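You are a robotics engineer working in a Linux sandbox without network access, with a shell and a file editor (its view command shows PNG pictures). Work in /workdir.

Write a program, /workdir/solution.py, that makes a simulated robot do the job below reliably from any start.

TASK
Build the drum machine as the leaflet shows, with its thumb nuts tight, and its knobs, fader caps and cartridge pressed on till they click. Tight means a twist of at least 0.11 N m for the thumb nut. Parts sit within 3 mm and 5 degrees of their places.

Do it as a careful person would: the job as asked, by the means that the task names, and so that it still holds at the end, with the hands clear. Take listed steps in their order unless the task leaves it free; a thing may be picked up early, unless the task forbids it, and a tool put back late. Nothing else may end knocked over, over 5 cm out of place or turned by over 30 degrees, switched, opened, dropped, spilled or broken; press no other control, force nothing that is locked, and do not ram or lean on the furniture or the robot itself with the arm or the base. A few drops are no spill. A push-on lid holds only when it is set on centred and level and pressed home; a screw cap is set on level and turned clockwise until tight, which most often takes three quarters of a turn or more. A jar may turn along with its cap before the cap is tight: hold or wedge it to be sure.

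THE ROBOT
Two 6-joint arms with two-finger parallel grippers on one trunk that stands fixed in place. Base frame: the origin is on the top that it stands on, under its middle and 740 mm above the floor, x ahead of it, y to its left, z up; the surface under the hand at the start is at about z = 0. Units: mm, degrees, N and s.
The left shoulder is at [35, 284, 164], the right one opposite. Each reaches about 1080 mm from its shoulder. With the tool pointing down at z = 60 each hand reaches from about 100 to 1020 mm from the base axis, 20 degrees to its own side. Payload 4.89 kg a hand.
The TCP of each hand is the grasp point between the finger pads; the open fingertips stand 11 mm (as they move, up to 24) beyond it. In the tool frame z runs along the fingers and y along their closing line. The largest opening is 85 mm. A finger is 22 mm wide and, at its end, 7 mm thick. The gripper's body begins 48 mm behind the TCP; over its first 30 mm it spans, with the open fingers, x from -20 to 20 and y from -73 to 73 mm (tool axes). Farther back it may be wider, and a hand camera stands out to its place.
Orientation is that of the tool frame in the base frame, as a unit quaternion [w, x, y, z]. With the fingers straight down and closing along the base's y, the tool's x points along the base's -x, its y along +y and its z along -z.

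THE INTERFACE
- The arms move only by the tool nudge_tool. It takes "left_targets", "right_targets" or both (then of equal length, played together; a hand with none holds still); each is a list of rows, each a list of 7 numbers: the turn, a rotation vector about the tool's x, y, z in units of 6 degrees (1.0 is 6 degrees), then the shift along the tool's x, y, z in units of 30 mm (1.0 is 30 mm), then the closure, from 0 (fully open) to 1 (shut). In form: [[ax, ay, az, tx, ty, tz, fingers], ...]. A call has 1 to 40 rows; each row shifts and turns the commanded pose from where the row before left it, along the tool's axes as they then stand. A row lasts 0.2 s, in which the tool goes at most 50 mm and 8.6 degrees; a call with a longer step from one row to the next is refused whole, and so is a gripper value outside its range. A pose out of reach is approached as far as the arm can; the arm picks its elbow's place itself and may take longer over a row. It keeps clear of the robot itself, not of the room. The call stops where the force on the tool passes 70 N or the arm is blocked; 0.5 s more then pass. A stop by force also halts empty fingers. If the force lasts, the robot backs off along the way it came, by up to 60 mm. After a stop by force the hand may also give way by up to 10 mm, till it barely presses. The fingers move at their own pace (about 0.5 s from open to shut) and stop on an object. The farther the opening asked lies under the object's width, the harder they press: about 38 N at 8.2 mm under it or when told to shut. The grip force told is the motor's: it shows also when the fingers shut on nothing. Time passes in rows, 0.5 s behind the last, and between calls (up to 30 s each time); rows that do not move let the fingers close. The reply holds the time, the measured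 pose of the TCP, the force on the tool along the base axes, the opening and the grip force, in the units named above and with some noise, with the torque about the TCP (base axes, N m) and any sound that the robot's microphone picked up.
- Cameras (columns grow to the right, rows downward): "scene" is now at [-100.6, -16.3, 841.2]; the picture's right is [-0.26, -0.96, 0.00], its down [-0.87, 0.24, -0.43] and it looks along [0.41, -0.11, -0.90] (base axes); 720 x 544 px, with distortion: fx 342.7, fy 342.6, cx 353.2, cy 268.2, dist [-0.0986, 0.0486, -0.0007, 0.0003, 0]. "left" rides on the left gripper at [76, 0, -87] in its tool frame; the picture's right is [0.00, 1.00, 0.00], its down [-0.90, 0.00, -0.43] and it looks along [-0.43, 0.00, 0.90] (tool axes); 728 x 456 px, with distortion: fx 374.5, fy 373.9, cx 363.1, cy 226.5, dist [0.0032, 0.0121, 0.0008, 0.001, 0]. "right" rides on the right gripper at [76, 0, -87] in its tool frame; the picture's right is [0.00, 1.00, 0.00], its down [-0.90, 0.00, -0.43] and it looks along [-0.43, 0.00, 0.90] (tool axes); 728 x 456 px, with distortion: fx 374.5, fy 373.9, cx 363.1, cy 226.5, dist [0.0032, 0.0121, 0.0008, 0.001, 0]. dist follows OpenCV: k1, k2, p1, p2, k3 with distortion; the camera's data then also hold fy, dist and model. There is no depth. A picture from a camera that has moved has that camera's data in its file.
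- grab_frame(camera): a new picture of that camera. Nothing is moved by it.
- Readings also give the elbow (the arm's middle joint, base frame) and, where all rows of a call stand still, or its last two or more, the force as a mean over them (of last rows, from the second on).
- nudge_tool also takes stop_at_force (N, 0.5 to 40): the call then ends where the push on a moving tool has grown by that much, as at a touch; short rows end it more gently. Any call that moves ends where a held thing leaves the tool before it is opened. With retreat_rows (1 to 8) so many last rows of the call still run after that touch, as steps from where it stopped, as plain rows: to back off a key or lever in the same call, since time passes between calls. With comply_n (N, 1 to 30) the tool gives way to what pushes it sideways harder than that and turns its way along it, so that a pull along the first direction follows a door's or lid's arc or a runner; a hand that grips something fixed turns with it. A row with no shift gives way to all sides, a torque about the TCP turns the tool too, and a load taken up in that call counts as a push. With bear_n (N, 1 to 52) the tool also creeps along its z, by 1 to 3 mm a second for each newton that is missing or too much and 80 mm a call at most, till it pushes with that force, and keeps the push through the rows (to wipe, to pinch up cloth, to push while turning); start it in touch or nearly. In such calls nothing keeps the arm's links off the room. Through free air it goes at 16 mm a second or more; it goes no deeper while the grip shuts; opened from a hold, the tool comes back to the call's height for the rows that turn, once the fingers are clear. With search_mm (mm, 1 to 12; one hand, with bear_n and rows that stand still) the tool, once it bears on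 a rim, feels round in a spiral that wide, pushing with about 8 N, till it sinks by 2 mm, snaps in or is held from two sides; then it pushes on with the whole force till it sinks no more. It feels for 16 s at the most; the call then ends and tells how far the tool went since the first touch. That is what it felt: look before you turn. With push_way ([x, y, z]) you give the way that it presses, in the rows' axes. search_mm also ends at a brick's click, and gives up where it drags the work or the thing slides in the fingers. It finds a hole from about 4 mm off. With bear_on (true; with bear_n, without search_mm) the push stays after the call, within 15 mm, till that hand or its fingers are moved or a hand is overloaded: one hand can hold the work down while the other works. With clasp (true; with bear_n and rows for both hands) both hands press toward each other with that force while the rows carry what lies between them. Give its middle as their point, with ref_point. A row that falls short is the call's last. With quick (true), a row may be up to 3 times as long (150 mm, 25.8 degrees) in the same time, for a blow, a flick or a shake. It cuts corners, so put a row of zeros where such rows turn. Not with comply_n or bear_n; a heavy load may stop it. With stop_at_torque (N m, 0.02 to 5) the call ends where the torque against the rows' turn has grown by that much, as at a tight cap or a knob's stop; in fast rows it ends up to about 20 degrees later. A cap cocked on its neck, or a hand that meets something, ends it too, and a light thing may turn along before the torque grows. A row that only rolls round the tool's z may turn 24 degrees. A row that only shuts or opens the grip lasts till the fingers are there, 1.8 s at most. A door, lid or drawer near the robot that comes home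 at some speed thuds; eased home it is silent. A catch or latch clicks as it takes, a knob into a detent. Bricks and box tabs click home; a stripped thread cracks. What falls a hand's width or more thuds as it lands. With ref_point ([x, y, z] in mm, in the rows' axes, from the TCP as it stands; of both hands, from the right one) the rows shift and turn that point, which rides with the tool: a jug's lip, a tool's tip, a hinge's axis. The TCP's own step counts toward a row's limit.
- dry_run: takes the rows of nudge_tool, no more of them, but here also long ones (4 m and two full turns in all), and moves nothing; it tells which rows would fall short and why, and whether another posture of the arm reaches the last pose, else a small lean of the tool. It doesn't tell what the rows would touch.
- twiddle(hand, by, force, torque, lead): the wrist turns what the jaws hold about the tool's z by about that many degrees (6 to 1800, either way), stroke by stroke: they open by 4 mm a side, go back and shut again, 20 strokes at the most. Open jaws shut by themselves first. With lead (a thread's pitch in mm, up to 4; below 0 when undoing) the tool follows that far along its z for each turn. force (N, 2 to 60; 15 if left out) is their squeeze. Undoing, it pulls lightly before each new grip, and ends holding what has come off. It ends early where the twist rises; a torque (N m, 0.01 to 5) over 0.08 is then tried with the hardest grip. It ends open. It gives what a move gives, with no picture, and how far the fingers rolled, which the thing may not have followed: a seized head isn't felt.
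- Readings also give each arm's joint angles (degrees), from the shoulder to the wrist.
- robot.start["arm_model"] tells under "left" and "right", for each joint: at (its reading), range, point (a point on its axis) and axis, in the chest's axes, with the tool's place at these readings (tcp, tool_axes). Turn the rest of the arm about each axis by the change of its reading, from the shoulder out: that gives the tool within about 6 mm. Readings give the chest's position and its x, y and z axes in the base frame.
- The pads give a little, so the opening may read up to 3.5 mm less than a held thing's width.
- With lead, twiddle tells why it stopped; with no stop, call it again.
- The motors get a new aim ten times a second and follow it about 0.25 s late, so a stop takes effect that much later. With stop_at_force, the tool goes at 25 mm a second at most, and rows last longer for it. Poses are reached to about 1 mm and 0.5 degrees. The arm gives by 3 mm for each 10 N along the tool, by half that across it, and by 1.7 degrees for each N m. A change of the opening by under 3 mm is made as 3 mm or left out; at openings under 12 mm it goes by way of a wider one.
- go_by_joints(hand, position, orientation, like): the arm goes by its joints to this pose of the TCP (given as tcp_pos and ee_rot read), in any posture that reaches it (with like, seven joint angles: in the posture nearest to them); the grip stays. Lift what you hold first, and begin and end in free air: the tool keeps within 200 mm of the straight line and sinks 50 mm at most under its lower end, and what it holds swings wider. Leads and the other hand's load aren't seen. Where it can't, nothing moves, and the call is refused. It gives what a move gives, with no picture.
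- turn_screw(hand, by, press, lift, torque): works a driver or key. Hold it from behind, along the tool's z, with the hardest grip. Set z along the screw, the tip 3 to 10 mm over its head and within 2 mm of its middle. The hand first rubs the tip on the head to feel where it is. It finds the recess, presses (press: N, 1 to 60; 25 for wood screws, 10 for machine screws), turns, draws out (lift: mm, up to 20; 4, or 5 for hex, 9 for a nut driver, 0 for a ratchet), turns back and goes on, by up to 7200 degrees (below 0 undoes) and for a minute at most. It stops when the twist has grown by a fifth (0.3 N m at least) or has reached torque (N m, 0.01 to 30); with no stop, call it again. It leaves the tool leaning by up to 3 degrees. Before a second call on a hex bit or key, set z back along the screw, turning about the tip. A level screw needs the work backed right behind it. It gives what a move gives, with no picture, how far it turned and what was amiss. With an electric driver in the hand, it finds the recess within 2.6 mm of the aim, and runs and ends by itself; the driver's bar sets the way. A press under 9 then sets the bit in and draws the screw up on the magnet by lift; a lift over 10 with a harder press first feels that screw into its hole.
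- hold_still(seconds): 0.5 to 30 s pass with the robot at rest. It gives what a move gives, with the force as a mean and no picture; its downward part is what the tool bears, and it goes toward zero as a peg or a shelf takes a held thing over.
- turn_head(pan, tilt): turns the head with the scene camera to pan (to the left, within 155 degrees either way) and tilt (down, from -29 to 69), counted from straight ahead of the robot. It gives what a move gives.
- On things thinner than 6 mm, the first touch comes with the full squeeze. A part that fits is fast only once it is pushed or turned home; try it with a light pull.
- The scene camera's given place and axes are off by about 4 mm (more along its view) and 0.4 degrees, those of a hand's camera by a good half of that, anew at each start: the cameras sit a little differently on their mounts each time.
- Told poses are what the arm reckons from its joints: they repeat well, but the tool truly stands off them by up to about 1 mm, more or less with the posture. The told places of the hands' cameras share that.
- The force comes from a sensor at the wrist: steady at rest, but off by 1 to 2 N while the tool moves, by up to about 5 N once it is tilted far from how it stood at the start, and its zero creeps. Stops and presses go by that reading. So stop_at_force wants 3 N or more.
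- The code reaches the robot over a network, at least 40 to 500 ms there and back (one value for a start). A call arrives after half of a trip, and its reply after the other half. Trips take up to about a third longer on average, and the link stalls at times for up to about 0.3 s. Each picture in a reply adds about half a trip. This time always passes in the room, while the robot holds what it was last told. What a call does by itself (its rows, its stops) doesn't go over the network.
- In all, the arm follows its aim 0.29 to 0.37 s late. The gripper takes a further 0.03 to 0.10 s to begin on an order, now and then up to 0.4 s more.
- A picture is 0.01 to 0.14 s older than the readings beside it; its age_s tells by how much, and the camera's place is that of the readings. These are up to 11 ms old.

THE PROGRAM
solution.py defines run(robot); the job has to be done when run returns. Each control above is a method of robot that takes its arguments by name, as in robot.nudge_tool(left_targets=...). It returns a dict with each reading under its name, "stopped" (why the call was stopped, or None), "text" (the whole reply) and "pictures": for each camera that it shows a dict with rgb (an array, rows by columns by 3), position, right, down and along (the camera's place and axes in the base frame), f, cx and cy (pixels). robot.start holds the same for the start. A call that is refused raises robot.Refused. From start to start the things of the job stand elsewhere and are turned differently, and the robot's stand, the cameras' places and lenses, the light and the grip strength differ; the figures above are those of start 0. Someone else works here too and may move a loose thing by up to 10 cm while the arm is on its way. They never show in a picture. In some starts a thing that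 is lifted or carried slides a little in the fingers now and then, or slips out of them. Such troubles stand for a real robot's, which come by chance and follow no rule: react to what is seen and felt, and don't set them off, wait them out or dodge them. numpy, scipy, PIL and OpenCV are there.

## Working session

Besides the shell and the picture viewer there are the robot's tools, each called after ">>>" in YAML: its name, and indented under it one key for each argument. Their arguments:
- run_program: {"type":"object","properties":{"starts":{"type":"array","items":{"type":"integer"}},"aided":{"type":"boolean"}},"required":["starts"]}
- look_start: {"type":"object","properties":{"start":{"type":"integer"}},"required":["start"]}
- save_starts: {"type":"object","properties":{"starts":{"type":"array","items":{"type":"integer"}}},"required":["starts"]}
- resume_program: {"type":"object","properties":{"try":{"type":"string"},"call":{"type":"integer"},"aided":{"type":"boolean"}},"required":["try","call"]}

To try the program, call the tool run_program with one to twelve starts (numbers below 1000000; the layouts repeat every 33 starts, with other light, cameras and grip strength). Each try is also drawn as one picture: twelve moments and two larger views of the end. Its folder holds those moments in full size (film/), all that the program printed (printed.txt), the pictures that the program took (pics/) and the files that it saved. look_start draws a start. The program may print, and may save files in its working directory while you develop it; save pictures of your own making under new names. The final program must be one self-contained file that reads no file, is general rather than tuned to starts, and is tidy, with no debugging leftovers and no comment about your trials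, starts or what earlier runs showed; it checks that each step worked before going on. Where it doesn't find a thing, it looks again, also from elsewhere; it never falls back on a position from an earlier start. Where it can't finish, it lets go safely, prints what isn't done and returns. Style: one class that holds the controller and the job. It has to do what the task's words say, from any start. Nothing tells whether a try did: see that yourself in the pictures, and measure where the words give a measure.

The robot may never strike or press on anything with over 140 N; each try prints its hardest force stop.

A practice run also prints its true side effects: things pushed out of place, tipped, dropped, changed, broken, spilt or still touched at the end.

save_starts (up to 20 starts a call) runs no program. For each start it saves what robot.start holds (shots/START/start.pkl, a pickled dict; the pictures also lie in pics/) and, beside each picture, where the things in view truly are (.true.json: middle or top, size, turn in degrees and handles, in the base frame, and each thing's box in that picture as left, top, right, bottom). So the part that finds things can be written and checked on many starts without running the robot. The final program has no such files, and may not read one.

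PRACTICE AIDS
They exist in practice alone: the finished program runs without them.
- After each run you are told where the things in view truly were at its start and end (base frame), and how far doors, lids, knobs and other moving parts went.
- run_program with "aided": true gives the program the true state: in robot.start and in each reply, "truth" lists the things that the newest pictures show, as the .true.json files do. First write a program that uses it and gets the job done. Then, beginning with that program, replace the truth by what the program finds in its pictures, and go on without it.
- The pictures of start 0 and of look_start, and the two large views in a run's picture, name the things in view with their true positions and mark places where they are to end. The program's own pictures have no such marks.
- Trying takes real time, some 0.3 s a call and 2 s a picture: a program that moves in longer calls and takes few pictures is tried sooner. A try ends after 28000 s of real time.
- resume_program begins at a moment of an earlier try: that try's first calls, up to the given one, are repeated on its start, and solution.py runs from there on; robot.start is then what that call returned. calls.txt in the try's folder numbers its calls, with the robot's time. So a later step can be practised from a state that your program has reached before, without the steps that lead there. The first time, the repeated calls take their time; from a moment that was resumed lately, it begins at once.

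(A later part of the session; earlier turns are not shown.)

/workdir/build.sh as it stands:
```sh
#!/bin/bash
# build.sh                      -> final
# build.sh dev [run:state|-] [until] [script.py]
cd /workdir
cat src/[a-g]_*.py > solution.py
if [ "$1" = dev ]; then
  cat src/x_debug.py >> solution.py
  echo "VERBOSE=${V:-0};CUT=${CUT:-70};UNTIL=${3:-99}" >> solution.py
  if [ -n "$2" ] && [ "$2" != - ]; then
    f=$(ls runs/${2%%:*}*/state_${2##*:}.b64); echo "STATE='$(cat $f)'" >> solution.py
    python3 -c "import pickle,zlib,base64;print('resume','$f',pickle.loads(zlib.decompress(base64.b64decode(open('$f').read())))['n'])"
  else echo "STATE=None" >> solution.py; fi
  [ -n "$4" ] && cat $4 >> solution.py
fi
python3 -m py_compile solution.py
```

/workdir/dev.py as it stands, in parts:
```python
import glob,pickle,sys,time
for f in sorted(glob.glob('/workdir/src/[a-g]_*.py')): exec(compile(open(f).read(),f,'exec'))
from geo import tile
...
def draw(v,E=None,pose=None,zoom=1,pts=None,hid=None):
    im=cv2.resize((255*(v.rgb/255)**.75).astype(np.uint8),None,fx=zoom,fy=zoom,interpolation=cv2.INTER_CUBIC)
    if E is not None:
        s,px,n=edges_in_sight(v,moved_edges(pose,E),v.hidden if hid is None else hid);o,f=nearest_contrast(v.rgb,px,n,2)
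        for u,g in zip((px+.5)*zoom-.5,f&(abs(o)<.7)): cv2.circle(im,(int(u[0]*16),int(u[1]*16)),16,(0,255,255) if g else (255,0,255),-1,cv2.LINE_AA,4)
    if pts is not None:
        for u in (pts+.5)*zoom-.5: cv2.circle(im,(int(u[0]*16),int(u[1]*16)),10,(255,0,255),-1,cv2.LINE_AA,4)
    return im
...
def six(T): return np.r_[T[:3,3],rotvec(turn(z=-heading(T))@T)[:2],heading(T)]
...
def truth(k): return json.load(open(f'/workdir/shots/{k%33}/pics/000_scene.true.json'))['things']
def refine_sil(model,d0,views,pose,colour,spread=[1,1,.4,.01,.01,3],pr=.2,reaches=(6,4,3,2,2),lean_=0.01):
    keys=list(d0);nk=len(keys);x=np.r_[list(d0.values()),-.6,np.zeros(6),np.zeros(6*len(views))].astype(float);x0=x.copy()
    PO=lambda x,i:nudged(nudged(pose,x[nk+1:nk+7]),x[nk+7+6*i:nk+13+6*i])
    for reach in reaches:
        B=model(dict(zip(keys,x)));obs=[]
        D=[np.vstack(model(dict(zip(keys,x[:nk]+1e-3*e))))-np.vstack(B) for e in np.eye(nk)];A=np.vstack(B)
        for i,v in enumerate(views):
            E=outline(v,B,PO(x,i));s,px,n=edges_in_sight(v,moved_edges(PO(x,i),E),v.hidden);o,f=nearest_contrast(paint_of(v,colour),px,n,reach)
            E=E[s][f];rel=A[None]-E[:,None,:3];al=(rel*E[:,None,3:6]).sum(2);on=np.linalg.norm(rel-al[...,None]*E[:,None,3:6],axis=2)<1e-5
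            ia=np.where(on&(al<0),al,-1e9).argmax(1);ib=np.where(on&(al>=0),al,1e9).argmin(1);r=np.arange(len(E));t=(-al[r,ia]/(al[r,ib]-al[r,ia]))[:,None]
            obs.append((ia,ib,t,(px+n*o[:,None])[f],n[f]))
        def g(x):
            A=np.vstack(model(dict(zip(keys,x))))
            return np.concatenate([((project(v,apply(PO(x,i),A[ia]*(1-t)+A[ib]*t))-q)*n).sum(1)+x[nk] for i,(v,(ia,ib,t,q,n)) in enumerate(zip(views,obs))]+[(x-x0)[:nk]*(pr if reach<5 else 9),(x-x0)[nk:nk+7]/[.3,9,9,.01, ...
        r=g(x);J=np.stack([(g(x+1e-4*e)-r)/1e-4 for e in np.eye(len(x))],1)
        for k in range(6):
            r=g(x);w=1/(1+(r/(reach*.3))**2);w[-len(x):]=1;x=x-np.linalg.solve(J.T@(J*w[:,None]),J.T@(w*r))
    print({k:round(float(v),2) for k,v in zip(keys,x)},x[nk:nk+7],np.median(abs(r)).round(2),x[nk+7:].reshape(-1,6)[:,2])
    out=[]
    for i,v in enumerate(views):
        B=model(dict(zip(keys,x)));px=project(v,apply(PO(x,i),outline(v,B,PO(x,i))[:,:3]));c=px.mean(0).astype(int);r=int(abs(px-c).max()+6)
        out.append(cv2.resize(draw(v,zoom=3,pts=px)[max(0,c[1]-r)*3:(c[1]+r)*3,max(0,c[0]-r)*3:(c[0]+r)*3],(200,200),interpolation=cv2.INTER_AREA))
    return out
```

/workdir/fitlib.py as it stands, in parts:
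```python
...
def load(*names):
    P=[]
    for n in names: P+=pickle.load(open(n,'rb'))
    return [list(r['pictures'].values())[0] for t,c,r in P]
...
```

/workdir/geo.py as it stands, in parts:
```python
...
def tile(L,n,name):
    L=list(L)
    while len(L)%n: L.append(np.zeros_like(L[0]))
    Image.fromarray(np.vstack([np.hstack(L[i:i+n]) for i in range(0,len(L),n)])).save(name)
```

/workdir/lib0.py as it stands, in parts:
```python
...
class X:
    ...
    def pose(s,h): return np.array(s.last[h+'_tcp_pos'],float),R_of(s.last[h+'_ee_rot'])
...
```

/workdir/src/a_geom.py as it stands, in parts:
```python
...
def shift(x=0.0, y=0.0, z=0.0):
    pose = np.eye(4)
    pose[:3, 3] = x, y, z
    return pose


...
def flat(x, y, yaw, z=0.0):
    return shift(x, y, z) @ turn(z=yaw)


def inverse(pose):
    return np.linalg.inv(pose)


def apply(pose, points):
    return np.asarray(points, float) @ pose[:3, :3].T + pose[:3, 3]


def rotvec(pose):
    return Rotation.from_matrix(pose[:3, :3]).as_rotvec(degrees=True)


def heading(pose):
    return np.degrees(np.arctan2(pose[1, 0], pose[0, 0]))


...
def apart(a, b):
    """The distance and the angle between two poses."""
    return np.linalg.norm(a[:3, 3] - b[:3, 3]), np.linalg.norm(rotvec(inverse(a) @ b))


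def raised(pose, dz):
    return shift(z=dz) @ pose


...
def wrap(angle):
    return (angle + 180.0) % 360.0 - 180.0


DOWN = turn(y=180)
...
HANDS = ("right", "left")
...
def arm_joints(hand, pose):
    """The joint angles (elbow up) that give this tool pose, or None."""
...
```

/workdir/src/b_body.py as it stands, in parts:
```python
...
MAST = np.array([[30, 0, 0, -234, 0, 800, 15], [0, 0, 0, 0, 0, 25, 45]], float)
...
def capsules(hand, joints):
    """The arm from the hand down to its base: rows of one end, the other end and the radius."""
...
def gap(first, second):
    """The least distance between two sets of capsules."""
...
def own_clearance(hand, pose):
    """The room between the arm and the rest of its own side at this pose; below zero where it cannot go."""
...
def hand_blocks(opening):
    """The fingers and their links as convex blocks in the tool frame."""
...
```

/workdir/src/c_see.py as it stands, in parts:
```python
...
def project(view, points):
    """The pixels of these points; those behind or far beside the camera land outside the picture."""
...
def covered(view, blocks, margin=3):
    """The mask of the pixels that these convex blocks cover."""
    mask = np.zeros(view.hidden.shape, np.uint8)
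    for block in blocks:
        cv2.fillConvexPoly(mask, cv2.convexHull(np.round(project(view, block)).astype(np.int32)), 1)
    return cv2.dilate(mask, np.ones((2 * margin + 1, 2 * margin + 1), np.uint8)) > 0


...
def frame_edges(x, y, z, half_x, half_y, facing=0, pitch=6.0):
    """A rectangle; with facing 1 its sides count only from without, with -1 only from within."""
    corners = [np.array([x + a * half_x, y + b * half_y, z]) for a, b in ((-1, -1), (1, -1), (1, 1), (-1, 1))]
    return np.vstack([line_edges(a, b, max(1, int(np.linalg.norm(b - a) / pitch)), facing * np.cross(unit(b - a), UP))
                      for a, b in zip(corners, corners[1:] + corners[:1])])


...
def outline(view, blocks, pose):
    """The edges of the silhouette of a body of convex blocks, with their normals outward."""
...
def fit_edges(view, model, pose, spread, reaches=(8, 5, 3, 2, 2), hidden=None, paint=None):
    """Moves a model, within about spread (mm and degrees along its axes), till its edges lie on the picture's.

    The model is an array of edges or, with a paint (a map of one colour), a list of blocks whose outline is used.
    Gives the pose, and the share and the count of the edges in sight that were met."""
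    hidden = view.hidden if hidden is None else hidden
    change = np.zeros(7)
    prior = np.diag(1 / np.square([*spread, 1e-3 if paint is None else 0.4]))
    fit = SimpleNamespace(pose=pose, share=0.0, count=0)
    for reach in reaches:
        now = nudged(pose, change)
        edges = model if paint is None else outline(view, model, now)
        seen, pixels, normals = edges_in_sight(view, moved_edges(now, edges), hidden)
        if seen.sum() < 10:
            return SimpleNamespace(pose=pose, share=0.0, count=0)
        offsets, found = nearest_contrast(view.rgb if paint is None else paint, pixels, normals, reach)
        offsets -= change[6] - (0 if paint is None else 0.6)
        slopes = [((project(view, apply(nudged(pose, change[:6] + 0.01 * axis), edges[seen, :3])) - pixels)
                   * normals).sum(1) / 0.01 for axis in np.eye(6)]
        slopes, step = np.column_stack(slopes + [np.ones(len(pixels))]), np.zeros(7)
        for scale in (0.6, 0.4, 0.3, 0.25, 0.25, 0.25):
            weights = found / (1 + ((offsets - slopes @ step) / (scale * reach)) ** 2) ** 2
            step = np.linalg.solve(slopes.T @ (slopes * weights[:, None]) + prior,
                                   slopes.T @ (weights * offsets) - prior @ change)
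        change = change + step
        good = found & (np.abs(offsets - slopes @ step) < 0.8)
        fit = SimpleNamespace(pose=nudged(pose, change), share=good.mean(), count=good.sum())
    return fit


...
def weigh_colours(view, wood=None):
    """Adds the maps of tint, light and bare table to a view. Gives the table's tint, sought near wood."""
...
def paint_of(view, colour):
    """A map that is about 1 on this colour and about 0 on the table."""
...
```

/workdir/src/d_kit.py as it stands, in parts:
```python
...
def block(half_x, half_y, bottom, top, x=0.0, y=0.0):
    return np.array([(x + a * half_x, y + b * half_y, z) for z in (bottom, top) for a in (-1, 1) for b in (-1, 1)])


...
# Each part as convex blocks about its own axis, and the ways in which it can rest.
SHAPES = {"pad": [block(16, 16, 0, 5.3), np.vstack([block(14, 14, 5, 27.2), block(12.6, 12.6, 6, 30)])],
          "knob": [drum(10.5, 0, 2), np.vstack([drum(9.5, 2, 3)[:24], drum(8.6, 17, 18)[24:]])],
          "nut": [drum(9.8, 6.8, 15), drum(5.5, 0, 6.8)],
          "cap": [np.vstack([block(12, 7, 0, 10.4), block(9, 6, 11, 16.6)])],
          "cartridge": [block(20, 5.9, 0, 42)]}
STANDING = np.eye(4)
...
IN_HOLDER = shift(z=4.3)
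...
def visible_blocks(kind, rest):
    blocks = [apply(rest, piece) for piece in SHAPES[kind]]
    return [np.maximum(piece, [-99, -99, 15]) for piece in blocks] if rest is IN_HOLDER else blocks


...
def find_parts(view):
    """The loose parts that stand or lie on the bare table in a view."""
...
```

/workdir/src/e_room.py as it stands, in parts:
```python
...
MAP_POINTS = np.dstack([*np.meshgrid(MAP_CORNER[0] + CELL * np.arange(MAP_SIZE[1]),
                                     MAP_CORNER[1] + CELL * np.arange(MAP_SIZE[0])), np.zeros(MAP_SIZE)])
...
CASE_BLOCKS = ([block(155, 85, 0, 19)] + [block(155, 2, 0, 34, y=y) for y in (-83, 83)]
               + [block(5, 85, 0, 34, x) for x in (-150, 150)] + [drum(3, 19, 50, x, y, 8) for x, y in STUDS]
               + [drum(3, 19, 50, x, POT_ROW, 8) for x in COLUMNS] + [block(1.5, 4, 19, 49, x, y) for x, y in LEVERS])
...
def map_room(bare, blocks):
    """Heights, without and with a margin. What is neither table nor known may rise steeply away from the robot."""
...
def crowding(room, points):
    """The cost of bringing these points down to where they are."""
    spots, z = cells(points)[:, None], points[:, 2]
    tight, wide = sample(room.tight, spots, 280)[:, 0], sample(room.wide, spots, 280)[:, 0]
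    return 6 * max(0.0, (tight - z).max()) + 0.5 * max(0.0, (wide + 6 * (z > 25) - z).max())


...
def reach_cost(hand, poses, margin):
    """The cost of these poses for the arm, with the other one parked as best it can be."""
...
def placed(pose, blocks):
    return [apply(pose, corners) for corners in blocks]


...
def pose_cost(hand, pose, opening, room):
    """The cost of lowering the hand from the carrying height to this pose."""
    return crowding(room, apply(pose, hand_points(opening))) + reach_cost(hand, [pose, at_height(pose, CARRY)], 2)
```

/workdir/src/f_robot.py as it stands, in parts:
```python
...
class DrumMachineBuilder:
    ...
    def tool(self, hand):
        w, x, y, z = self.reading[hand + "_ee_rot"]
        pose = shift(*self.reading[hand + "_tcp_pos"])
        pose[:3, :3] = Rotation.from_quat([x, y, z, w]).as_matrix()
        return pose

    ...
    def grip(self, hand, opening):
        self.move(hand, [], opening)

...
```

```bash
cd /workdir; python3 - <<'E'
s=open('dev.py').read()
s=s.replace("for f in sorted(glob.glob('/workdir/src/[a-g]_*.py')): exec(compile(open(f).read(),f,'exec'))","open('/tmp/all.py','w').write(''.join(open(f).read() for f in sorted(glob.glob('/workdir/src/[a-g]_*.py'))));exec(compile(open('/tmp/all.py').read(),'/tmp/all.py','exec'))")
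s+='''
def vload(run,n):
    d=pickle.load(open(glob.glob(f'/workdir/runs/{run}*/v{n:04d}.pkl')[0],'rb'));v=SimpleNamespace(**d);v.rgb=v.rgb.astype(np.float32)
    v.hidden=np.zeros(v.rgb.shape[:2],bool);v.hidden=covered(v,placed(v.tool,hand_blocks(v.width)));weigh_colours(v,v.wood);return v
def vlist(run): return sorted(int(f[-8:-4]) for f in glob.glob(f'/workdir/runs/{run}*/v????.pkl'))
def crop(v,P,r=60,zoom=3,pts=None,E=None,pose=None):
    c=project(v,P).astype(int);im=draw(v,E,pose,zoom=zoom,pts=pts);im=np.pad(im,((r*zoom*2,)*2,(r*zoom*2,)*2,(0,0)));c=np.clip(c,-r,[728+r,456+r])
    return im[(c[1]+r)*zoom:(c[1]+3*r)*zoom,(c[0]+r)*zoom:(c[0]+3*r)*zoom]
def state(run,name):
    import zlib,base64
    return pickle.loads(zlib.decompress(base64.b64decode(open(glob.glob(f'/workdir/runs/{run}*/state_{name}.b64')[0]).read())))
'''
open('dev.py','w').write(s)
E
python3 mock.py 0; ./build.sh dev
```

```text
2.5613934993743896 [ 234.48 -182.37    1.09   -0.07   -0.01  -22.86] [ 349.99 -507.23   -0.61   -0.04   -0.08  124.29] 17
yellow nut [451.87 -74.06   0.13] 0.93 ('left', 0, 0, 0) 0.3s
yellow nut [421.32  89.09   0.12] 0.97 ('left', 0, 0, 0) 0.2s
yellow nut [334.26  38.     0.07] 0.78 ('left', 0, 0, 0) 0.2s
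blue pad [518.53 113.46  41.92] 0.92 ('left', 0, 0, 0) 0.1s
blue knob [489.23 -22.82  -0.21] 0.97 ('left', 0, 0, 0) 0.2s
black cap [ 387.36  -12.04 -138.03] 0.96 ('left', 27, 1, 36) 0.1s
orange cartridge [ 464.32 -205.     79.09] 0.85 ('left', 2, 0, 0) 0.1s
red pad [254.85 111.71  53.1 ] 0.89 ('left', 1, 0, 0) 0.1s
yellow knob [183.63  31.93   0.2 ] 0.86 ('left', 0, 0, 0) 0.2s
green pad [264.07  11.21  50.02] 0.89 ('left', 1, 0, 0) 0.1s
blue pad [117.48 204.57  30.47] 0.88 ('left', 11, 0, 12) 0.1s
red pad [450.34 251.04  39.71] 0.92 ('left', 0, 0, 0) 0.1s
yellow pad [330.2  220.06  30.84] 0.90 ('left', 0, 0, 0) 0.1s
green pad [385.7  318.12  62.72] 0.84 ('left', 0, 0, 0) 0.1s
black cap [528.58 237.46 123.88] 0.94 ('left', 27, 1, 36) 0.1s
red knob [262.44 341.78  -0.05] 0.71 ('right', 4, 0, 0) 0.2s
green knob [176.06 254.05   0.09] 0.86 ('right', 4, 0, 0) 0.2s
```

>>> run_program:
  starts: [3]
  aided: true

```text
start 3: the program ran to its end; ended at 342 s after 170 calls; force stops 0; side effects: none; picture: runs/014_start3/film.png
truly, at the start (base frame, mm): drum machine case middle [313.0, -100.0, 25.0], turned -90.0 degrees; red pad middle [83.0, 139.0, 15.0], turned -63.0 degrees; red pad middle [290.0, 144.0, 15.0], turned -115.0 degrees; yellow pad middle [291.0, 201.0, 15.0], turned -86.0 degrees; yellow pad middle [377.0, 152.0, 15.0], turned -50.0 degrees; green pad middle [148.0, 217.0, 15.0], turned 28.0 degrees; green pad middle [244.0, 312.0, 15.0], turned 70.0 degrees; blue pad middle [456.0, 300.0, 15.0], turned -104.0 degrees; blue pad middle [531.0, 155.0, 15.0], turned 169.0 degrees; top panel middle [267.0, -469.0, 18.0], turned -105.0 degrees; thumb nut middle [493.0, -53.0, 8.0], turned 119.0 degrees; thumb nut middle [577.0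, 231.0, 8.0], turned 163.0 degrees; thumb nut middle [219.0, 174.0, 8.0], turned -37.0 degrees; thumb nut middle [154.0, 136.0, 8.0], turned 99.0 degrees; red knob middle [474.0, 111.0, 9.0], turned 49.0 degrees; yellow knob middle [180.0, -76.0, 9.0], turned 121.0 degrees
truly, at the end (base frame, mm): drum machine case middle [313.0, -100.0, 25.0], turned -90.0 degrees; red pad middle [258.0, -8.0, 29.0], turned -90.0 degrees; red pad middle [302.0, -7.0, 32.0], turned -90.0 degrees; yellow pad middle [258.0, -52.0, 29.0], turned -90.0 degrees; yellow pad middle [302.0, -52.0, 29.0], turned -90.0 degrees; green pad middle [302.0, -97.0, 31.0], turned 0.0 degrees; green pad middle [258.0, -96.0, 29.0], turned 0.0 degrees; blue pad middle [258.0, -140.0, 29.0], turned -90.0 degrees; blue pad middle [302.0, -140.0, 29.0], turned -180.0 degrees; top panel middle [267.0, -469.0, 18.0], turned -105.0 degrees; thumb nut middle [493.0, -53.0, 8.0], turned 119.0 degrees; thumb nut middle [577.0, 231.0, 8.0], turned 163.0 degrees; thumb nut middle [219.0, 174.0, 8.0], turned -37.0 degrees; thumb nut middle [154.0, 136.0, 8.0], turned 99.0 degrees; red knob middle [474.0, 111.0, 9.0], turned 49.0 degrees; yellow knob middle [180.0, -76.0, 9.0], turned 121.0 degrees
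54 nudge l {'stop_at_force': 5} [258.9, -8.6, 56.5] F [0.2, -1.2, 1.8] w 26.9 stopped in row 4 (left hand): the force on the tool changed by as much 
== 3 yellow pad #56 t=118 cpu=7
 take #56 yellow pad left [378.4 152.4   0.   -0.    0.   39.9] cost 0 tool [  0.    0.  129.9]
  held #68 [1.7 0.1 0.9] [-0.  -3.7  0. ] 0.89 65 case [ 313.6 -100.3    0.3    0.    -0.1  -89.9]
   #71 nudge l {'stop_at_force': 5} [302.5, -51.9, 56.1] F [0.5, -1.4, 1.7] w 26.9 stopped in row 4 (left hand): the force on the tool changed by as much 
== 4 yellow pad #73 t=153 cpu=8
 take #73 yellow pad left [291.7 201.1  -0.    0.    0.    3.5] cost 9 tool [  -0.    -0.  -176.5]
  held #85 [0.6 0.  0.6] [-0. -2.  0.] 0.79 56 case [ 313.6 -100.     0.2    0.1    0.   -89.9]
   #90 nudge l {'stop_at_force': 5} [258.9, -52.6, 56.0] F [0.6, -0.8, 1.1] w 26.9 stopped in row 4 (left hand): the force on the tool changed by as much 
== 5 green pad #92 t=190 cpu=8
 take #92 green pad right [147.8 216.   -0.    0.   -0.   28.7] cost 4 tool [ -0.   -0.  118.7]
 mount right [-0.9  0.5 -2.7] [-0.4 -0.6 -0.1]
  held #112 [ 1.4 -0.1  1.2] [ 0.  -3.8  0.1] 0.94 66 case [ 312.7 -100.1   -0.3   -0.    -0.   -89.6]
   #117 nudge r {'stop_at_force': 5} [301.4, -95.1, 62.1] F [0.1, 0.4, 1.6] w 26.9 stopped in row 4 (right hand): the force on the tool changed by as muc 
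== 6 green pad #119 t=251 cpu=10
 take #119 green pad right [243.  312.7  -0.   -0.    0.   70.9] cost 10 tool [-0.   0.  70.9]
  held #130 [1.7 0.1 0.9] [-0.1 -1.7  0. ] 0.76 56 case [ 312.4 -100.    -0.1   -0.    -0.   -89.6]
   #135 nudge r {'stop_at_force': 5} [257.3, -96.6, 56.5] F [0.3, 0.2, 1.4] w 26.9 stopped in row 4 (right hand): the force on the tool changed by as muc 
== 7 blue pad #137 t=283 cpu=11
 take #137 blue pad right [524.9 152.9   0.   -0.    0.   75.9] cost 1 tool [-0.   0.  75.9]
  held #145 [5.1 0.3 1.5] [-0.2 -3.4  0. ] 0.66 50 case [ 311.8 -100.3    0.    -0.1   -0.   -89.7]
   #150 nudge r {'stop_at_force': 5} [301.9, -140.4, 60.3] F [0.5, 0.2, 1.4] w 26.9 stopped in row 3 (right hand): the force on the tool changed by as muc 
== 8 blue pad #152 t=310 cpu=11
 take #152 blue pad right [454.8 301.3  -0.    0.   -0.   77.2] cost 7 tool [ 0.  -0.  77.2]
  held #163 [4.1 0.4 1.4] [-0.2 -2.9  0. ] 0.49 37 case [311.5 -99.8   0.1  -0.1  -0.  -89.6]
   #168 nudge r {'stop_at_force': 5} [257.5, -139.6, 58.6] F [0.4, 0.4, 1.9] w 26.9 stopped in row 3 (right hand): the force on the tool changed by as muc 
END #170 t=342
```

```bash
cd /workdir; head -30 runs/014_start3/printed.txt | cut -c1-200; cat > t8.py <<'E'
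from dev import *
run=sys.argv[1];L=[]
for n in map(int,sys.argv[2:]):
    v=vload(run,n);pl=v.plan;B=placed(inverse(pl.grip),SHAPES[pl.part.kind])
    px=project(v,apply(v.tool,outline(v,B,v.tool)[:,:3]))
    L.append(crop(v,(v.tool@inverse(pl.grip))[:3,3]+[0,0,12],r=80,zoom=2,pts=px))
tile(L,4,'view/a.png')
E
python3 t8.py 014 68 85 112 130 145 163 51 34 2>&1 | tail -3; python3 -c "
from dev import *
print(vlist('014'))"
```

```text
== 0 survey #0 t=0 cpu=1
== 1 red pad #15 t=40 cpu=4
 take #15 red pad left [291.8 142.6  -0.    0.   -0.   65.5] cost 1 tool [  -0.     0.  -114.5]
 mount left [-0.9  1.1  0.2] [-0.4 -0.8 -0.2]
  held #31 [ 0.9 -0.2  1. ] [ 0.2 -3.3 -0. ] 0.75 53 case [ 313.7 -100.1   -0.    -0.     0.1  -89.9]
   #36 nudge l {'stop_at_force': 5} [302.2, -4.4, 61.8] F [0.0, -1.0, 2.4] w 26.9 stopped in row 3 (left hand): the force on the tool changed by as much 
== 2 red pad #38 t=87 cpu=6
 take #38 red pad left [ 83.4 138.7  -0.    0.   -0.   25.8] cost 1 tool [  -0.     0.  -154.2]
  held #49 [ 1.1 -0.1  1. ] [ 0.  -3.6  0.1] 0.82 58 case [ 313.6 -100.3    0.     0.     0.   -89.9]
   #54 nudge l {'stop_at_force': 5} [258.9, -8.6, 56.5] F [0.2, -1.2, 1.8] w 26.9 stopped in row 4 (left hand): the force on the tool changed by as much 
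== 3 yellow pad #56 t=118 cpu=7
 take #56 yellow pad left [378.4 152.4   0.   -0.    0.   39.9] cost 0 tool [  0.    0.  129.9]
  held #68 [1.7 0.1 0.9] [-0.  -3.7  0. ] 0.89 65 case [ 313.6 -100.3    0.3    0.    -0.1  -89.9]
   #71 nudge l {'stop_at_force': 5} [302.5, -51.9, 56.1] F [0.5, -1.4, 1.7] w 26.9 stopped in row 4 (left hand): the force on the tool changed by as much 
== 4 yellow pad #73 t=153 cpu=8
 take #73 yellow pad left [291.7 201.1  -0.    0.    0.    3.5] cost 9 tool [  -0.    -0.  -176.5]
  held #85 [0.6 0.  0.6] [-0. -2.  0.] 0.79 56 case [ 313.6 -100.     0.2    0.1    0.   -89.9]
   #90 nudge l {'stop_at_force': 5} [258.9, -52.6, 56.0] F [0.6, -0.8, 1.1] w 26.9 stopped in row 4 (left hand): the force on the tool changed by as much 
== 5 green pad #92 t=190 cpu=8
 take #92 green pad right [147.8 216.   -0.    0.   -0.   28.7] cost 4 tool [ -0.   -0.  118.7]
 mount right [-0.9  0.5 -2.7] [-0.4 -0.6 -0.1]
  held #112 [ 1.4 -0.1  1.2] [ 0.  -3.8  0.1] 0.94 66 case [ 312.7 -100.1   -0.3   -0.    -0.   -89.6]
   #117 nudge r {'stop_at_force': 5} [301.4, -95.1, 62.1] F [0.1, 0.4, 1.6] w 26.9 stopped in row 4 (right hand): the force on the tool changed by as muc 
== 6 green pad #119 t=251 cpu=10
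 take #119 green pad right [243.  312.7  -0.   -0.    0.   70.9] cost 10 tool [-0.   0.  70.9]
  held #130 [1.7 0.1 0.9] [-0.1 -1.7  0. ] 0.76 56 case [ 312.4 -100.    -0.1   -0.    -0.   -89.6]
   #135 nudge r {'stop_at_force': 5} [257.3, -96.6, 56.5] F [0.3, 0.2, 1.4] w 26.9 stopped in row 4 (right hand): the force on the tool changed by as muc 
== 7 blue pad #137 t=283 cpu=11
 take #137 blue pad right [524.9 152.9   0.   -0.    0.   75.9] cost 1 tool [-0.   0.  75.9]
  held #145 [5.1 0.3 1.5] [-0.2 -3.4  0. ] 0.66 50 case [ 311.8 -100.3    0.    -0.1   -0.   -89.7]
    d=pickle.load(open(glob.glob(f'/workdir/runs/{run}*/v{n:04d}.pkl')[0],'rb'));v=SimpleNamespace(**d);v.rgb=v.rgb.astype(np.float32)
                       ~~~~~~~~~~~~~~~~~~~~~~~~~~~~~~~~~~~~~~~~~~~~~~~^^^
IndexError: list index out of range
[5, 7, 10, 13, 15, 17, 19, 21, 23, 25, 31, 40, 49, 59, 68, 76, 85, 95, 97, 99, 101, 103, 112, 121, 130, 139, 145, 154, 163]
```

```bash
cd /workdir; python3 t8.py 014 31 49 68 85 112 130 145 163
```

```text
(no output)
```

View /workdir/view/a.png

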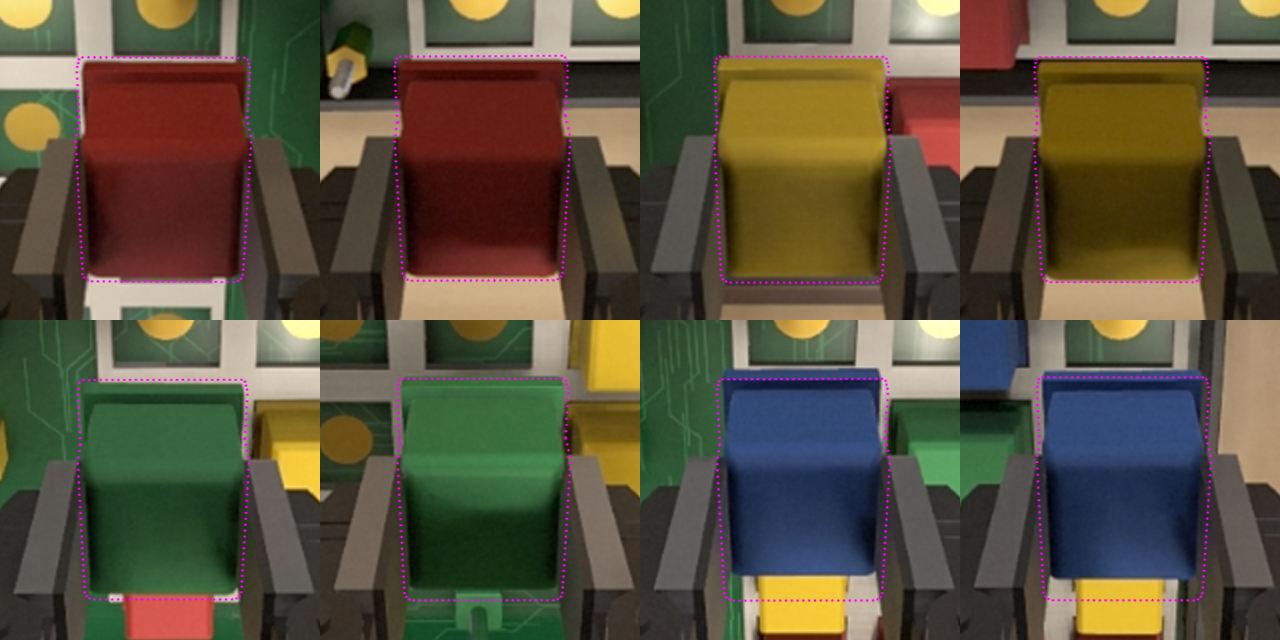

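```bash
cd /workdir; cat > t9.py <<'E'
from dev import *
run=sys.argv[1];L=[];M=[]
for n in map(int,sys.argv[2:]):
    v=vload(run,n);pl=v.plan;q=min(find_parts(v),key=lambda q:apart(q.pose,pl.part.pose)[0]);B=visible_blocks(q.kind,IN_HOLDER if q.kind=='cartridge' else STANDING)
    if q.kind=='cartridge': B=placed(inverse(IN_HOLDER),B)
    px=project(v,apply(q.pose,outline(v,B,q.pose)[:,:3]));print(n,six(q.pose),q.merit,six(pl.part.pose))
    L.append(crop(v,q.pose[:3,3]+[0,0,12],r=53,zoom=3,pts=px))
    v.rgb=np.dstack([paint_of(v,q.colour)*200]*3);M.append(crop(v,q.pose[:3,3]+[0,0,12],r=53,zoom=3))
tile(L+M,len(L),'view/a.png')
E
python3 t9.py 014 25 95 139 154
```

```text
25 [290.27 144.1   -0.    -0.    -0.    64.92] 0.9032298459069328 [291.83 142.61  -0.     0.    -0.    65.47]
95 [226.53 108.29   7.    90.     0.   -97.27] 0.8700841208898689 [147.77 215.96  -0.     0.    -0.    28.7 ]
139 [529.95 154.89  -0.     0.    -0.    79.74] 0.8973746871426346 [524.93 152.86   0.    -0.     0.    75.89]
154 [455.4  300.46  -0.    -0.    -0.    76.04] 0.8275014980782768 [454.79 301.34  -0.     0.    -0.    77.15]
```

View /workdir/view/a.png

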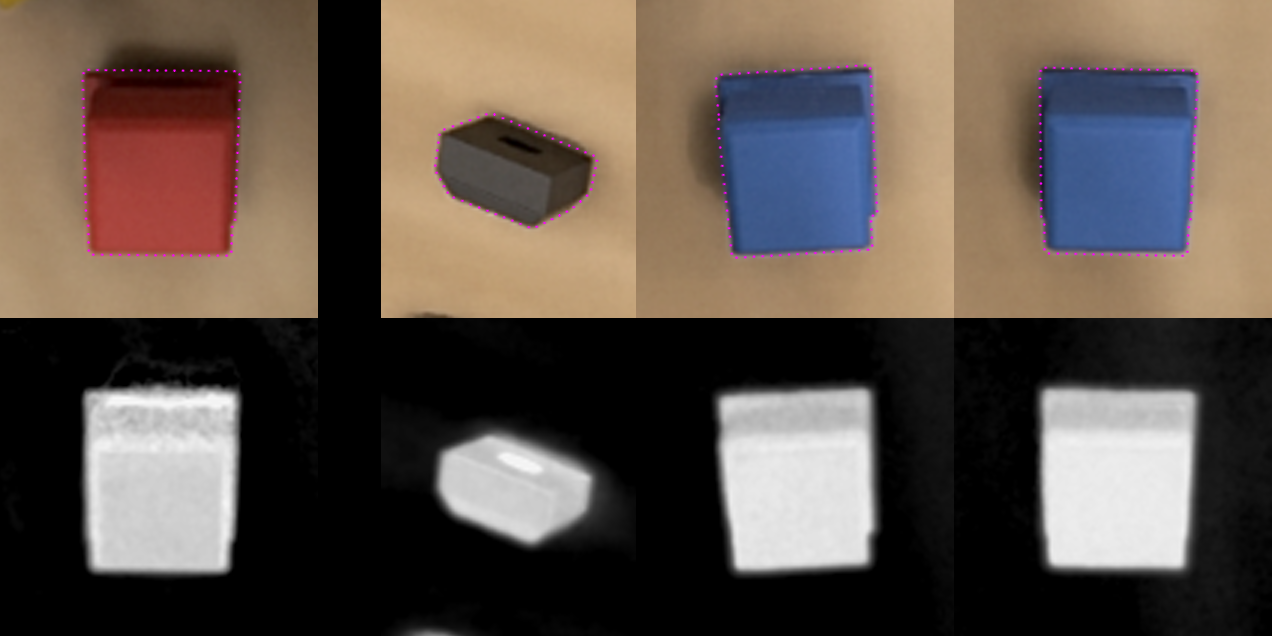

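```bash
cd /workdir; ls runs/014_start3 | grep -v '^v0' | tr '\n' ' '; sed -n 139,146p runs/014_start3/calls.txt | cut -c1-260; python3 -c "
from dev import *
for n in (31,49,68,85,112,130,145,163):
    v=vload('014',n);print(n,v.plan.grip[:3,3],v.width,[(t['centre'],t['tilt'],t['yaw']) for t in v.truth if 'pad' in t['name'] and t['centre'][2]>60],v.tool[:3,3],(v.tool@inverse(v.plan.grip)@shift(z=15))[:3,3])
"
```

```text
calls.txt film film.png pics printed.txt solution.py state_00.b64 state_01.b64 state_02.b64 state_03.b64 state_04.b64 state_05.b64 state_06.b64 state_07.b64 state_08.b64 state_end.b64 state_last.b64 139 285.9 s grab_frame
140 287.3 s nudge_tool
141 291.3 s nudge_tool
142 292.6 s nudge_tool
143 294.6 s nudge_tool
144 297.6 s nudge_tool
145 297.7 s grab_frame
146 302.0 s nudge_tool
31 [-0.03 -0.21 42.3 ] 26.9 [([301.0, -6.0, 112.0], 0, -90.0)] [301.6  -6.3 139.7] [301.38  -6.14 112.4 ]
49 [ 0.24  0.16 42.29] 26.9 [([259.0, -8.0, 112.0], 0, -90.0)] [259.   -7.7 139.1] [258.73  -7.92 111.81]
68 [ 0.07  0.1  41.4 ] 26.9 [([302.0, -52.0, 112.0], 0, -90.0)] [302.2 -52.  139.3] [302.17 -51.97 112.9 ]
85 [ 0.4  -0.01 42.  ] 26.9 [([257.0, -52.0, 112.0], 0, -90.0)] [258.1 -52.1 138.9] [257.7  -51.97 111.9 ]
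112 [ 0.04  0.02 42.5 ] 26.9 [([303.0, -95.0, 112.0], 0, 0.0)] [302.7 -95.9 139.6] [302.81 -95.85 112.1 ]
130 [ 0.15 -0.16 41.2 ] 26.9 [([257.0, -96.0, 112.0], 1, 0.0)] [257.1 -96.1 139.6] [256.89 -95.96 113.4 ]
145 [-0.08 -0.06 41.3 ] 26.9 [([302.0, -140.0, 108.0], 1, -180.0)] [ 301.4 -139.7  138.9] [ 301.39 -139.72  112.6 ]
163 [ 0.43 -0.1  40.4 ] 26.9 [([258.0, -141.0, 110.0], 1, -90.0)] [ 256.8 -140.6  139.3] [ 256.71 -141.02  113.9 ]
```

```bash
cd /workdir; cat > t10.py <<'E'
from dev import *
for n in (31,49,68,85,112,130,145,163):
    v=vload('014',n);pl=v.plan;B=placed(inverse(pl.grip),SHAPES['pad']);o=''
    for sp in ([1.5,.3,4,.2,.2,.2],[1.5,.3,4,.2,2,.2]):
        f=fit_edges(v,B,v.tool,sp,(14,8,5,3,2,2),paint=paint_of(v,pl.part.colour));d=inverse(v.tool)@f.pose
        o+=' %s %s %.2f |'%(d[:3,3],rotvec(d)[1].round(1),f.share)
    print(n,o)
L=[]
for n in (49,68,112):
    v=vload('014',n);L.append(crop(v,(v.tool@inverse(v.plan.grip))[:3,3]+[0,0,12],r=66,zoom=3))
tile(L,3,'view/a.png')
E
python3 t10.py
```

```text
31  [-2.47 -0.22  3.57] -0.0 0.80 | [-1.21 -0.23  3.02] -1.8 0.81 |
49  [-2.52 -0.    3.84] -0.0 0.86 | [-1.13 -0.05  3.24] -2.0 0.83 |
68  [-1.92 -0.05  3.66] -0.0 0.90 | [-0.85  0.    3.15] -1.5 0.86 |
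85  [-1.37  0.09  1.97] -0.0 0.82 | [-0.54  0.04  1.62] -1.2 0.80 |
112  [-2.67  0.01  4.58] -0.1 0.93 | [-1.14 -0.04  3.92] -2.2 0.93 |
130  [-0.6   0.17  3.05] -0.0 0.82 | [-0.41  0.17  2.96] -0.3 0.84 |
145  [-1.65 -0.1   8.57] -0.0 0.92 | [-0.52  0.02  8.03] -1.6 0.80 |
163  [-2.18  0.06  8.11] -0.0 0.90 | [-0.82  0.13  7.4 ] -2.0 0.89 |
```

View /workdir/view/a.png

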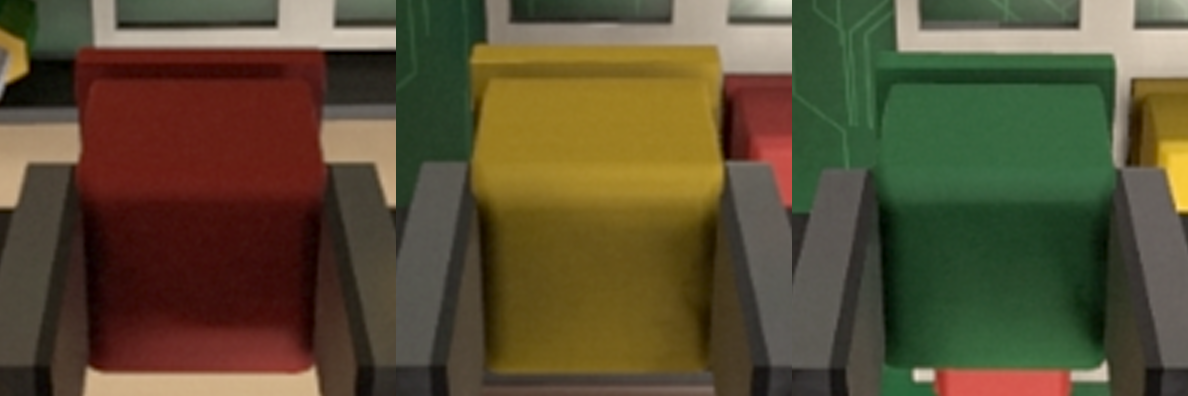

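```bash
cd /workdir; sed -i 's/o,f=nearest_contrast(paint_of(v,colour),px,n,reach)/o,f=nearest_contrast(paint_of(v,colour or v.colour),px,n,reach)/' dev.py; cat > t11.py <<'E'
from dev import *
V=[]
for n in (31,49,68,85,112,130):
    v=vload('014',n);v.colour=v.plan.part.colour;v.pose=v.plan.grip@inverse(v.tool)@v.pose;V.append(v)
for n in (25,40,59,76,103,121,139,154):
    v=vload('014',n);q=min(find_parts(v),key=lambda q:apart(q.pose,v.plan.part.pose)[0]);v.colour=q.colour;v.pose=inverse(q.pose)@v.pose;V.append(v)
def m(d): return [block(d['f'],d['f'],0,d['h']),np.vstack([block(d['b'],d['b'],6,d['s']),block(d['t'],d['t'],7,30)])]
o=refine_sil(m,dict(f=16,h=5.3,b=14,s=27.2,t=12.6),V,np.eye(4),None,spread=[.7,.7,.6,.01,.01,1])
tile(o,7,'view/a.png')
E
python3 t11.py
```

```text
{'f': 15.65, 'h': 3.39, 'b': 13.61, 's': 25.49, 't': 10.79} [-0.   -0.23  0.22  0.   -0.   -0.   -0.11] 0.22 [-0.32 -0.45 -0.24  1.25 -0.99  0.28  0.49  0.13  0.72  0.48  0.13 -0.29 -0.11 -0.22]
```

```bash
cd /workdir; python3 - <<'E'
s=open('src/d_kit.py').read()
s=s.replace('[block(16, 16, 0, 5.3), np.vstack([block(14, 14, 5, 27.2), block(12.6, 12.6, 6, 30)])]','[block(15.7, 15.7, 0, 4), np.vstack([block(13.65, 13.65, 4, 26), block(11, 11, 5, 30)])]')
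open('src/d_kit.py','w').write(s)
s=open('src/c_see.py').read()
s=s.replace('(0 if paint is None else 0.6)','(0 if paint is None else 0.3)')
open('src/c_see.py','w').write(s)
s=open('src/e_room.py').read()
s+='''

# ---------------------------------------------------------------- carrying the panel
# Held at a handle's corner, with the bar and one leg between the fingers, the panel hangs level from one hand.

PANEL_CARRY, HANDLE_WIDTH = 70.0, 8.0
PANEL_GRIPS = [flat(x, y, yaw, 33) @ DOWN for x in (-131, 131) for y in (-22, 22) for yaw in (90, 270)]
PANEL_POINTS = frame_edges(0, 0, -10, 145, 85, pitch=15)[:, :3]
PANEL_CAPSULES = np.array([[-145, y, 0, 145, y, 0, 4] for y in (-83, 0, 83)]
                          + [[x, -half, z, x, half, z, 5] for side in (-1, 1)
                             for x, half, z in ((side * 143, 85, 0), (side * 131, 30, 31))], float)


def panel_ways(start, end):
    """Ways for the panel through the air: either way round, turning early or late, and more or less far out."""
    spin, along = wrap(heading(end) - heading(start)), np.linspace(0, 1, 15)
    for spin, bulge, (first, last) in itertools.product((spin, spin - np.copysign(360, spin)), (0, 40, 80, 130, -40),
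                                                        ((0, 1), (0, 0.6), (0.4, 1), (0.25, 0.75))):
        spots = start[:2, 3] + along[:, None] * (end - start)[:2, 3] + np.outer(np.sin(np.pi * along), [bulge, 0])
        yaws = heading(start) + spin * np.clip((along - first) / (last - first), 0, 1)
        yield 0.01 * abs(spin) + 0.01 * abs(bulge), [flat(*spot, yaw, PANEL_CARRY) for spot, yaw in zip(spots, yaws)]


def panel_way_cost(hand, grip, way):
    """The cost of a way for the arm that holds the panel by this grip."""
    least, roll = np.inf, None
    for pose in way:
        own = own_clearance(hand, pose @ grip)
        if own < 2:
            return np.inf
        joints = arm_joints(hand, pose @ grip)
        if roll is not None and abs(joints[5] - roll) > 90:
            return np.inf
        plate = np.hstack([apply(pose, PANEL_CAPSULES[:, :6].reshape(-1, 3)).reshape(-1, 6), PANEL_CAPSULES[:, 6:]])
        least, roll = min(least, own + 10, gap(plate, np.vstack([capsules(hand, joints)[7:], MAST]))), joints[5]
    return 2 * max(0.0, 30 - least) if least > 5 else np.inf


def plan_panel(start, end, room):
    """The cheapest hand, grip and way for taking the panel from start to end, or None."""
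    ways = sorted(((cost + max(crowding(room, apply(pose, PANEL_POINTS)) for pose in way), way)
                   for cost, way in panel_ways(start, end)), key=lambda pair: pair[0])
    best = None
    for hand, grip in itertools.product(HANDS, PANEL_GRIPS):
        ends = pose_cost(hand, start @ grip, 30, room) + reach_cost(hand, [end @ grip], 2)
        for cost, way in ways:
            if ends + cost >= (best.cost if best else 300):
                break
            cost += ends + panel_way_cost(hand, grip, way)
            if cost < (best.cost if best else 300):
                best = SimpleNamespace(hand=hand, grip=grip, way=way, width=HANDLE_WIDTH, cost=cost)
    return best
'''
open('src/e_room.py','w').write(s)
E
cat > t12.py <<'E'
from dev import *
for k in range(33):
    T=truth(k);c=T[0];C=flat(*c['centre'][:2],c['yaw']);p=[t for t in T if 'panel' in t['name']]
    if not p: continue
    P=flat(*p[0]['centre'][:2],p[0]['yaw'])
    bare=(MAP_POINTS[...,0]<520)|(MAP_POINTS[...,1]<-350)&(MAP_POINTS[...,0]<680)
    room=map_room(bare,placed(C,CASE_BLOCKS));t=time.time();pl=plan_panel(P,raised(C,34),room)
    print(k,pl and (pl.hand,round(pl.cost),pl.grip[:2,3],round(heading(pl.grip))),'%.1f'%(time.time()-t),end='; ')
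E
python3 t12.py
```

```text
0 ('left', 1, array([131., -22.]), 90) 0.9; 1 ('right', 4, array([131.,  22.]), -90) 0.9; 2 ('right', 1, array([131., -22.]), -90) 0.4; 3 ('left', 0, array([-131.,  -22.]), -90) 0.1; 4 ('right', 1, array([-131.,  -22.]), -90) 0.3; 5 ('right', 1, array([131.,  22.]), -90) 0.4; 6 ('right', 0, array([-131.,   22.]), -90) 0.1; 7 ('right', 0, array([-131.,  -22.]), -90) 0.1; 8 ('right', 2, array([-131.,  -22.]), -90) 0.3; 9 ('right', 1, array([-131.,  -22.]), -90) 0.1; 10 ('left', 2, array([131., -22.]), 90) 1.0; 12 ('right', 1, array([-131.,  -22.]), -90) 0.1; 13 None 1.3; 14 ('right', 1, array([-131.,  -22.]), -90) 0.1; 15 ('right', 1, array([-131.,   22.]), -90) 0.1; 16 ('right', 0, array([-131.,   22.]), -90) 0.1; 17 ('right', 1, array([131., -22.]), -90) 0.1; 18 ('right', 1, array([-131.,  -22.]), -90) 0.1; 19 ('right', 13, array([131., -22.]), -90) 1.3; 20 ('left', 2, array([131., -22.]), -90) 1.1; 21 ('left', 2, array([131., -22.]), 90) 1.1; 22 ('right', 1, array([131.,  22.]), -90) 0.3; 23 ('right', 1, array([131.,  22.]), -90) 0.7; 24 ('right', 0, array([-131.,  -22.]), -90) 0.1; 25 ('right', 1, array([131.,  22.]), -90) 0.5; 26 ('right', 2, array([131., -22.]), -90) 0.8; 27 ('right', 22, array([131., -22.]), -90) 1.1; 28 ('right', 1, array([-131.,  -22.]), -90) 0.1; 29 ('right', 1, array([131.,  22.]), -90) 0.1; 30 ('right', 1, array([-131.,   22.]), -90) 0.1; 31 ('right', 2, array([-131.,  -22.]), -90) 0.6; 32 ('right', 0, array([-131.,  -22.]), -90) 0.1; 
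```

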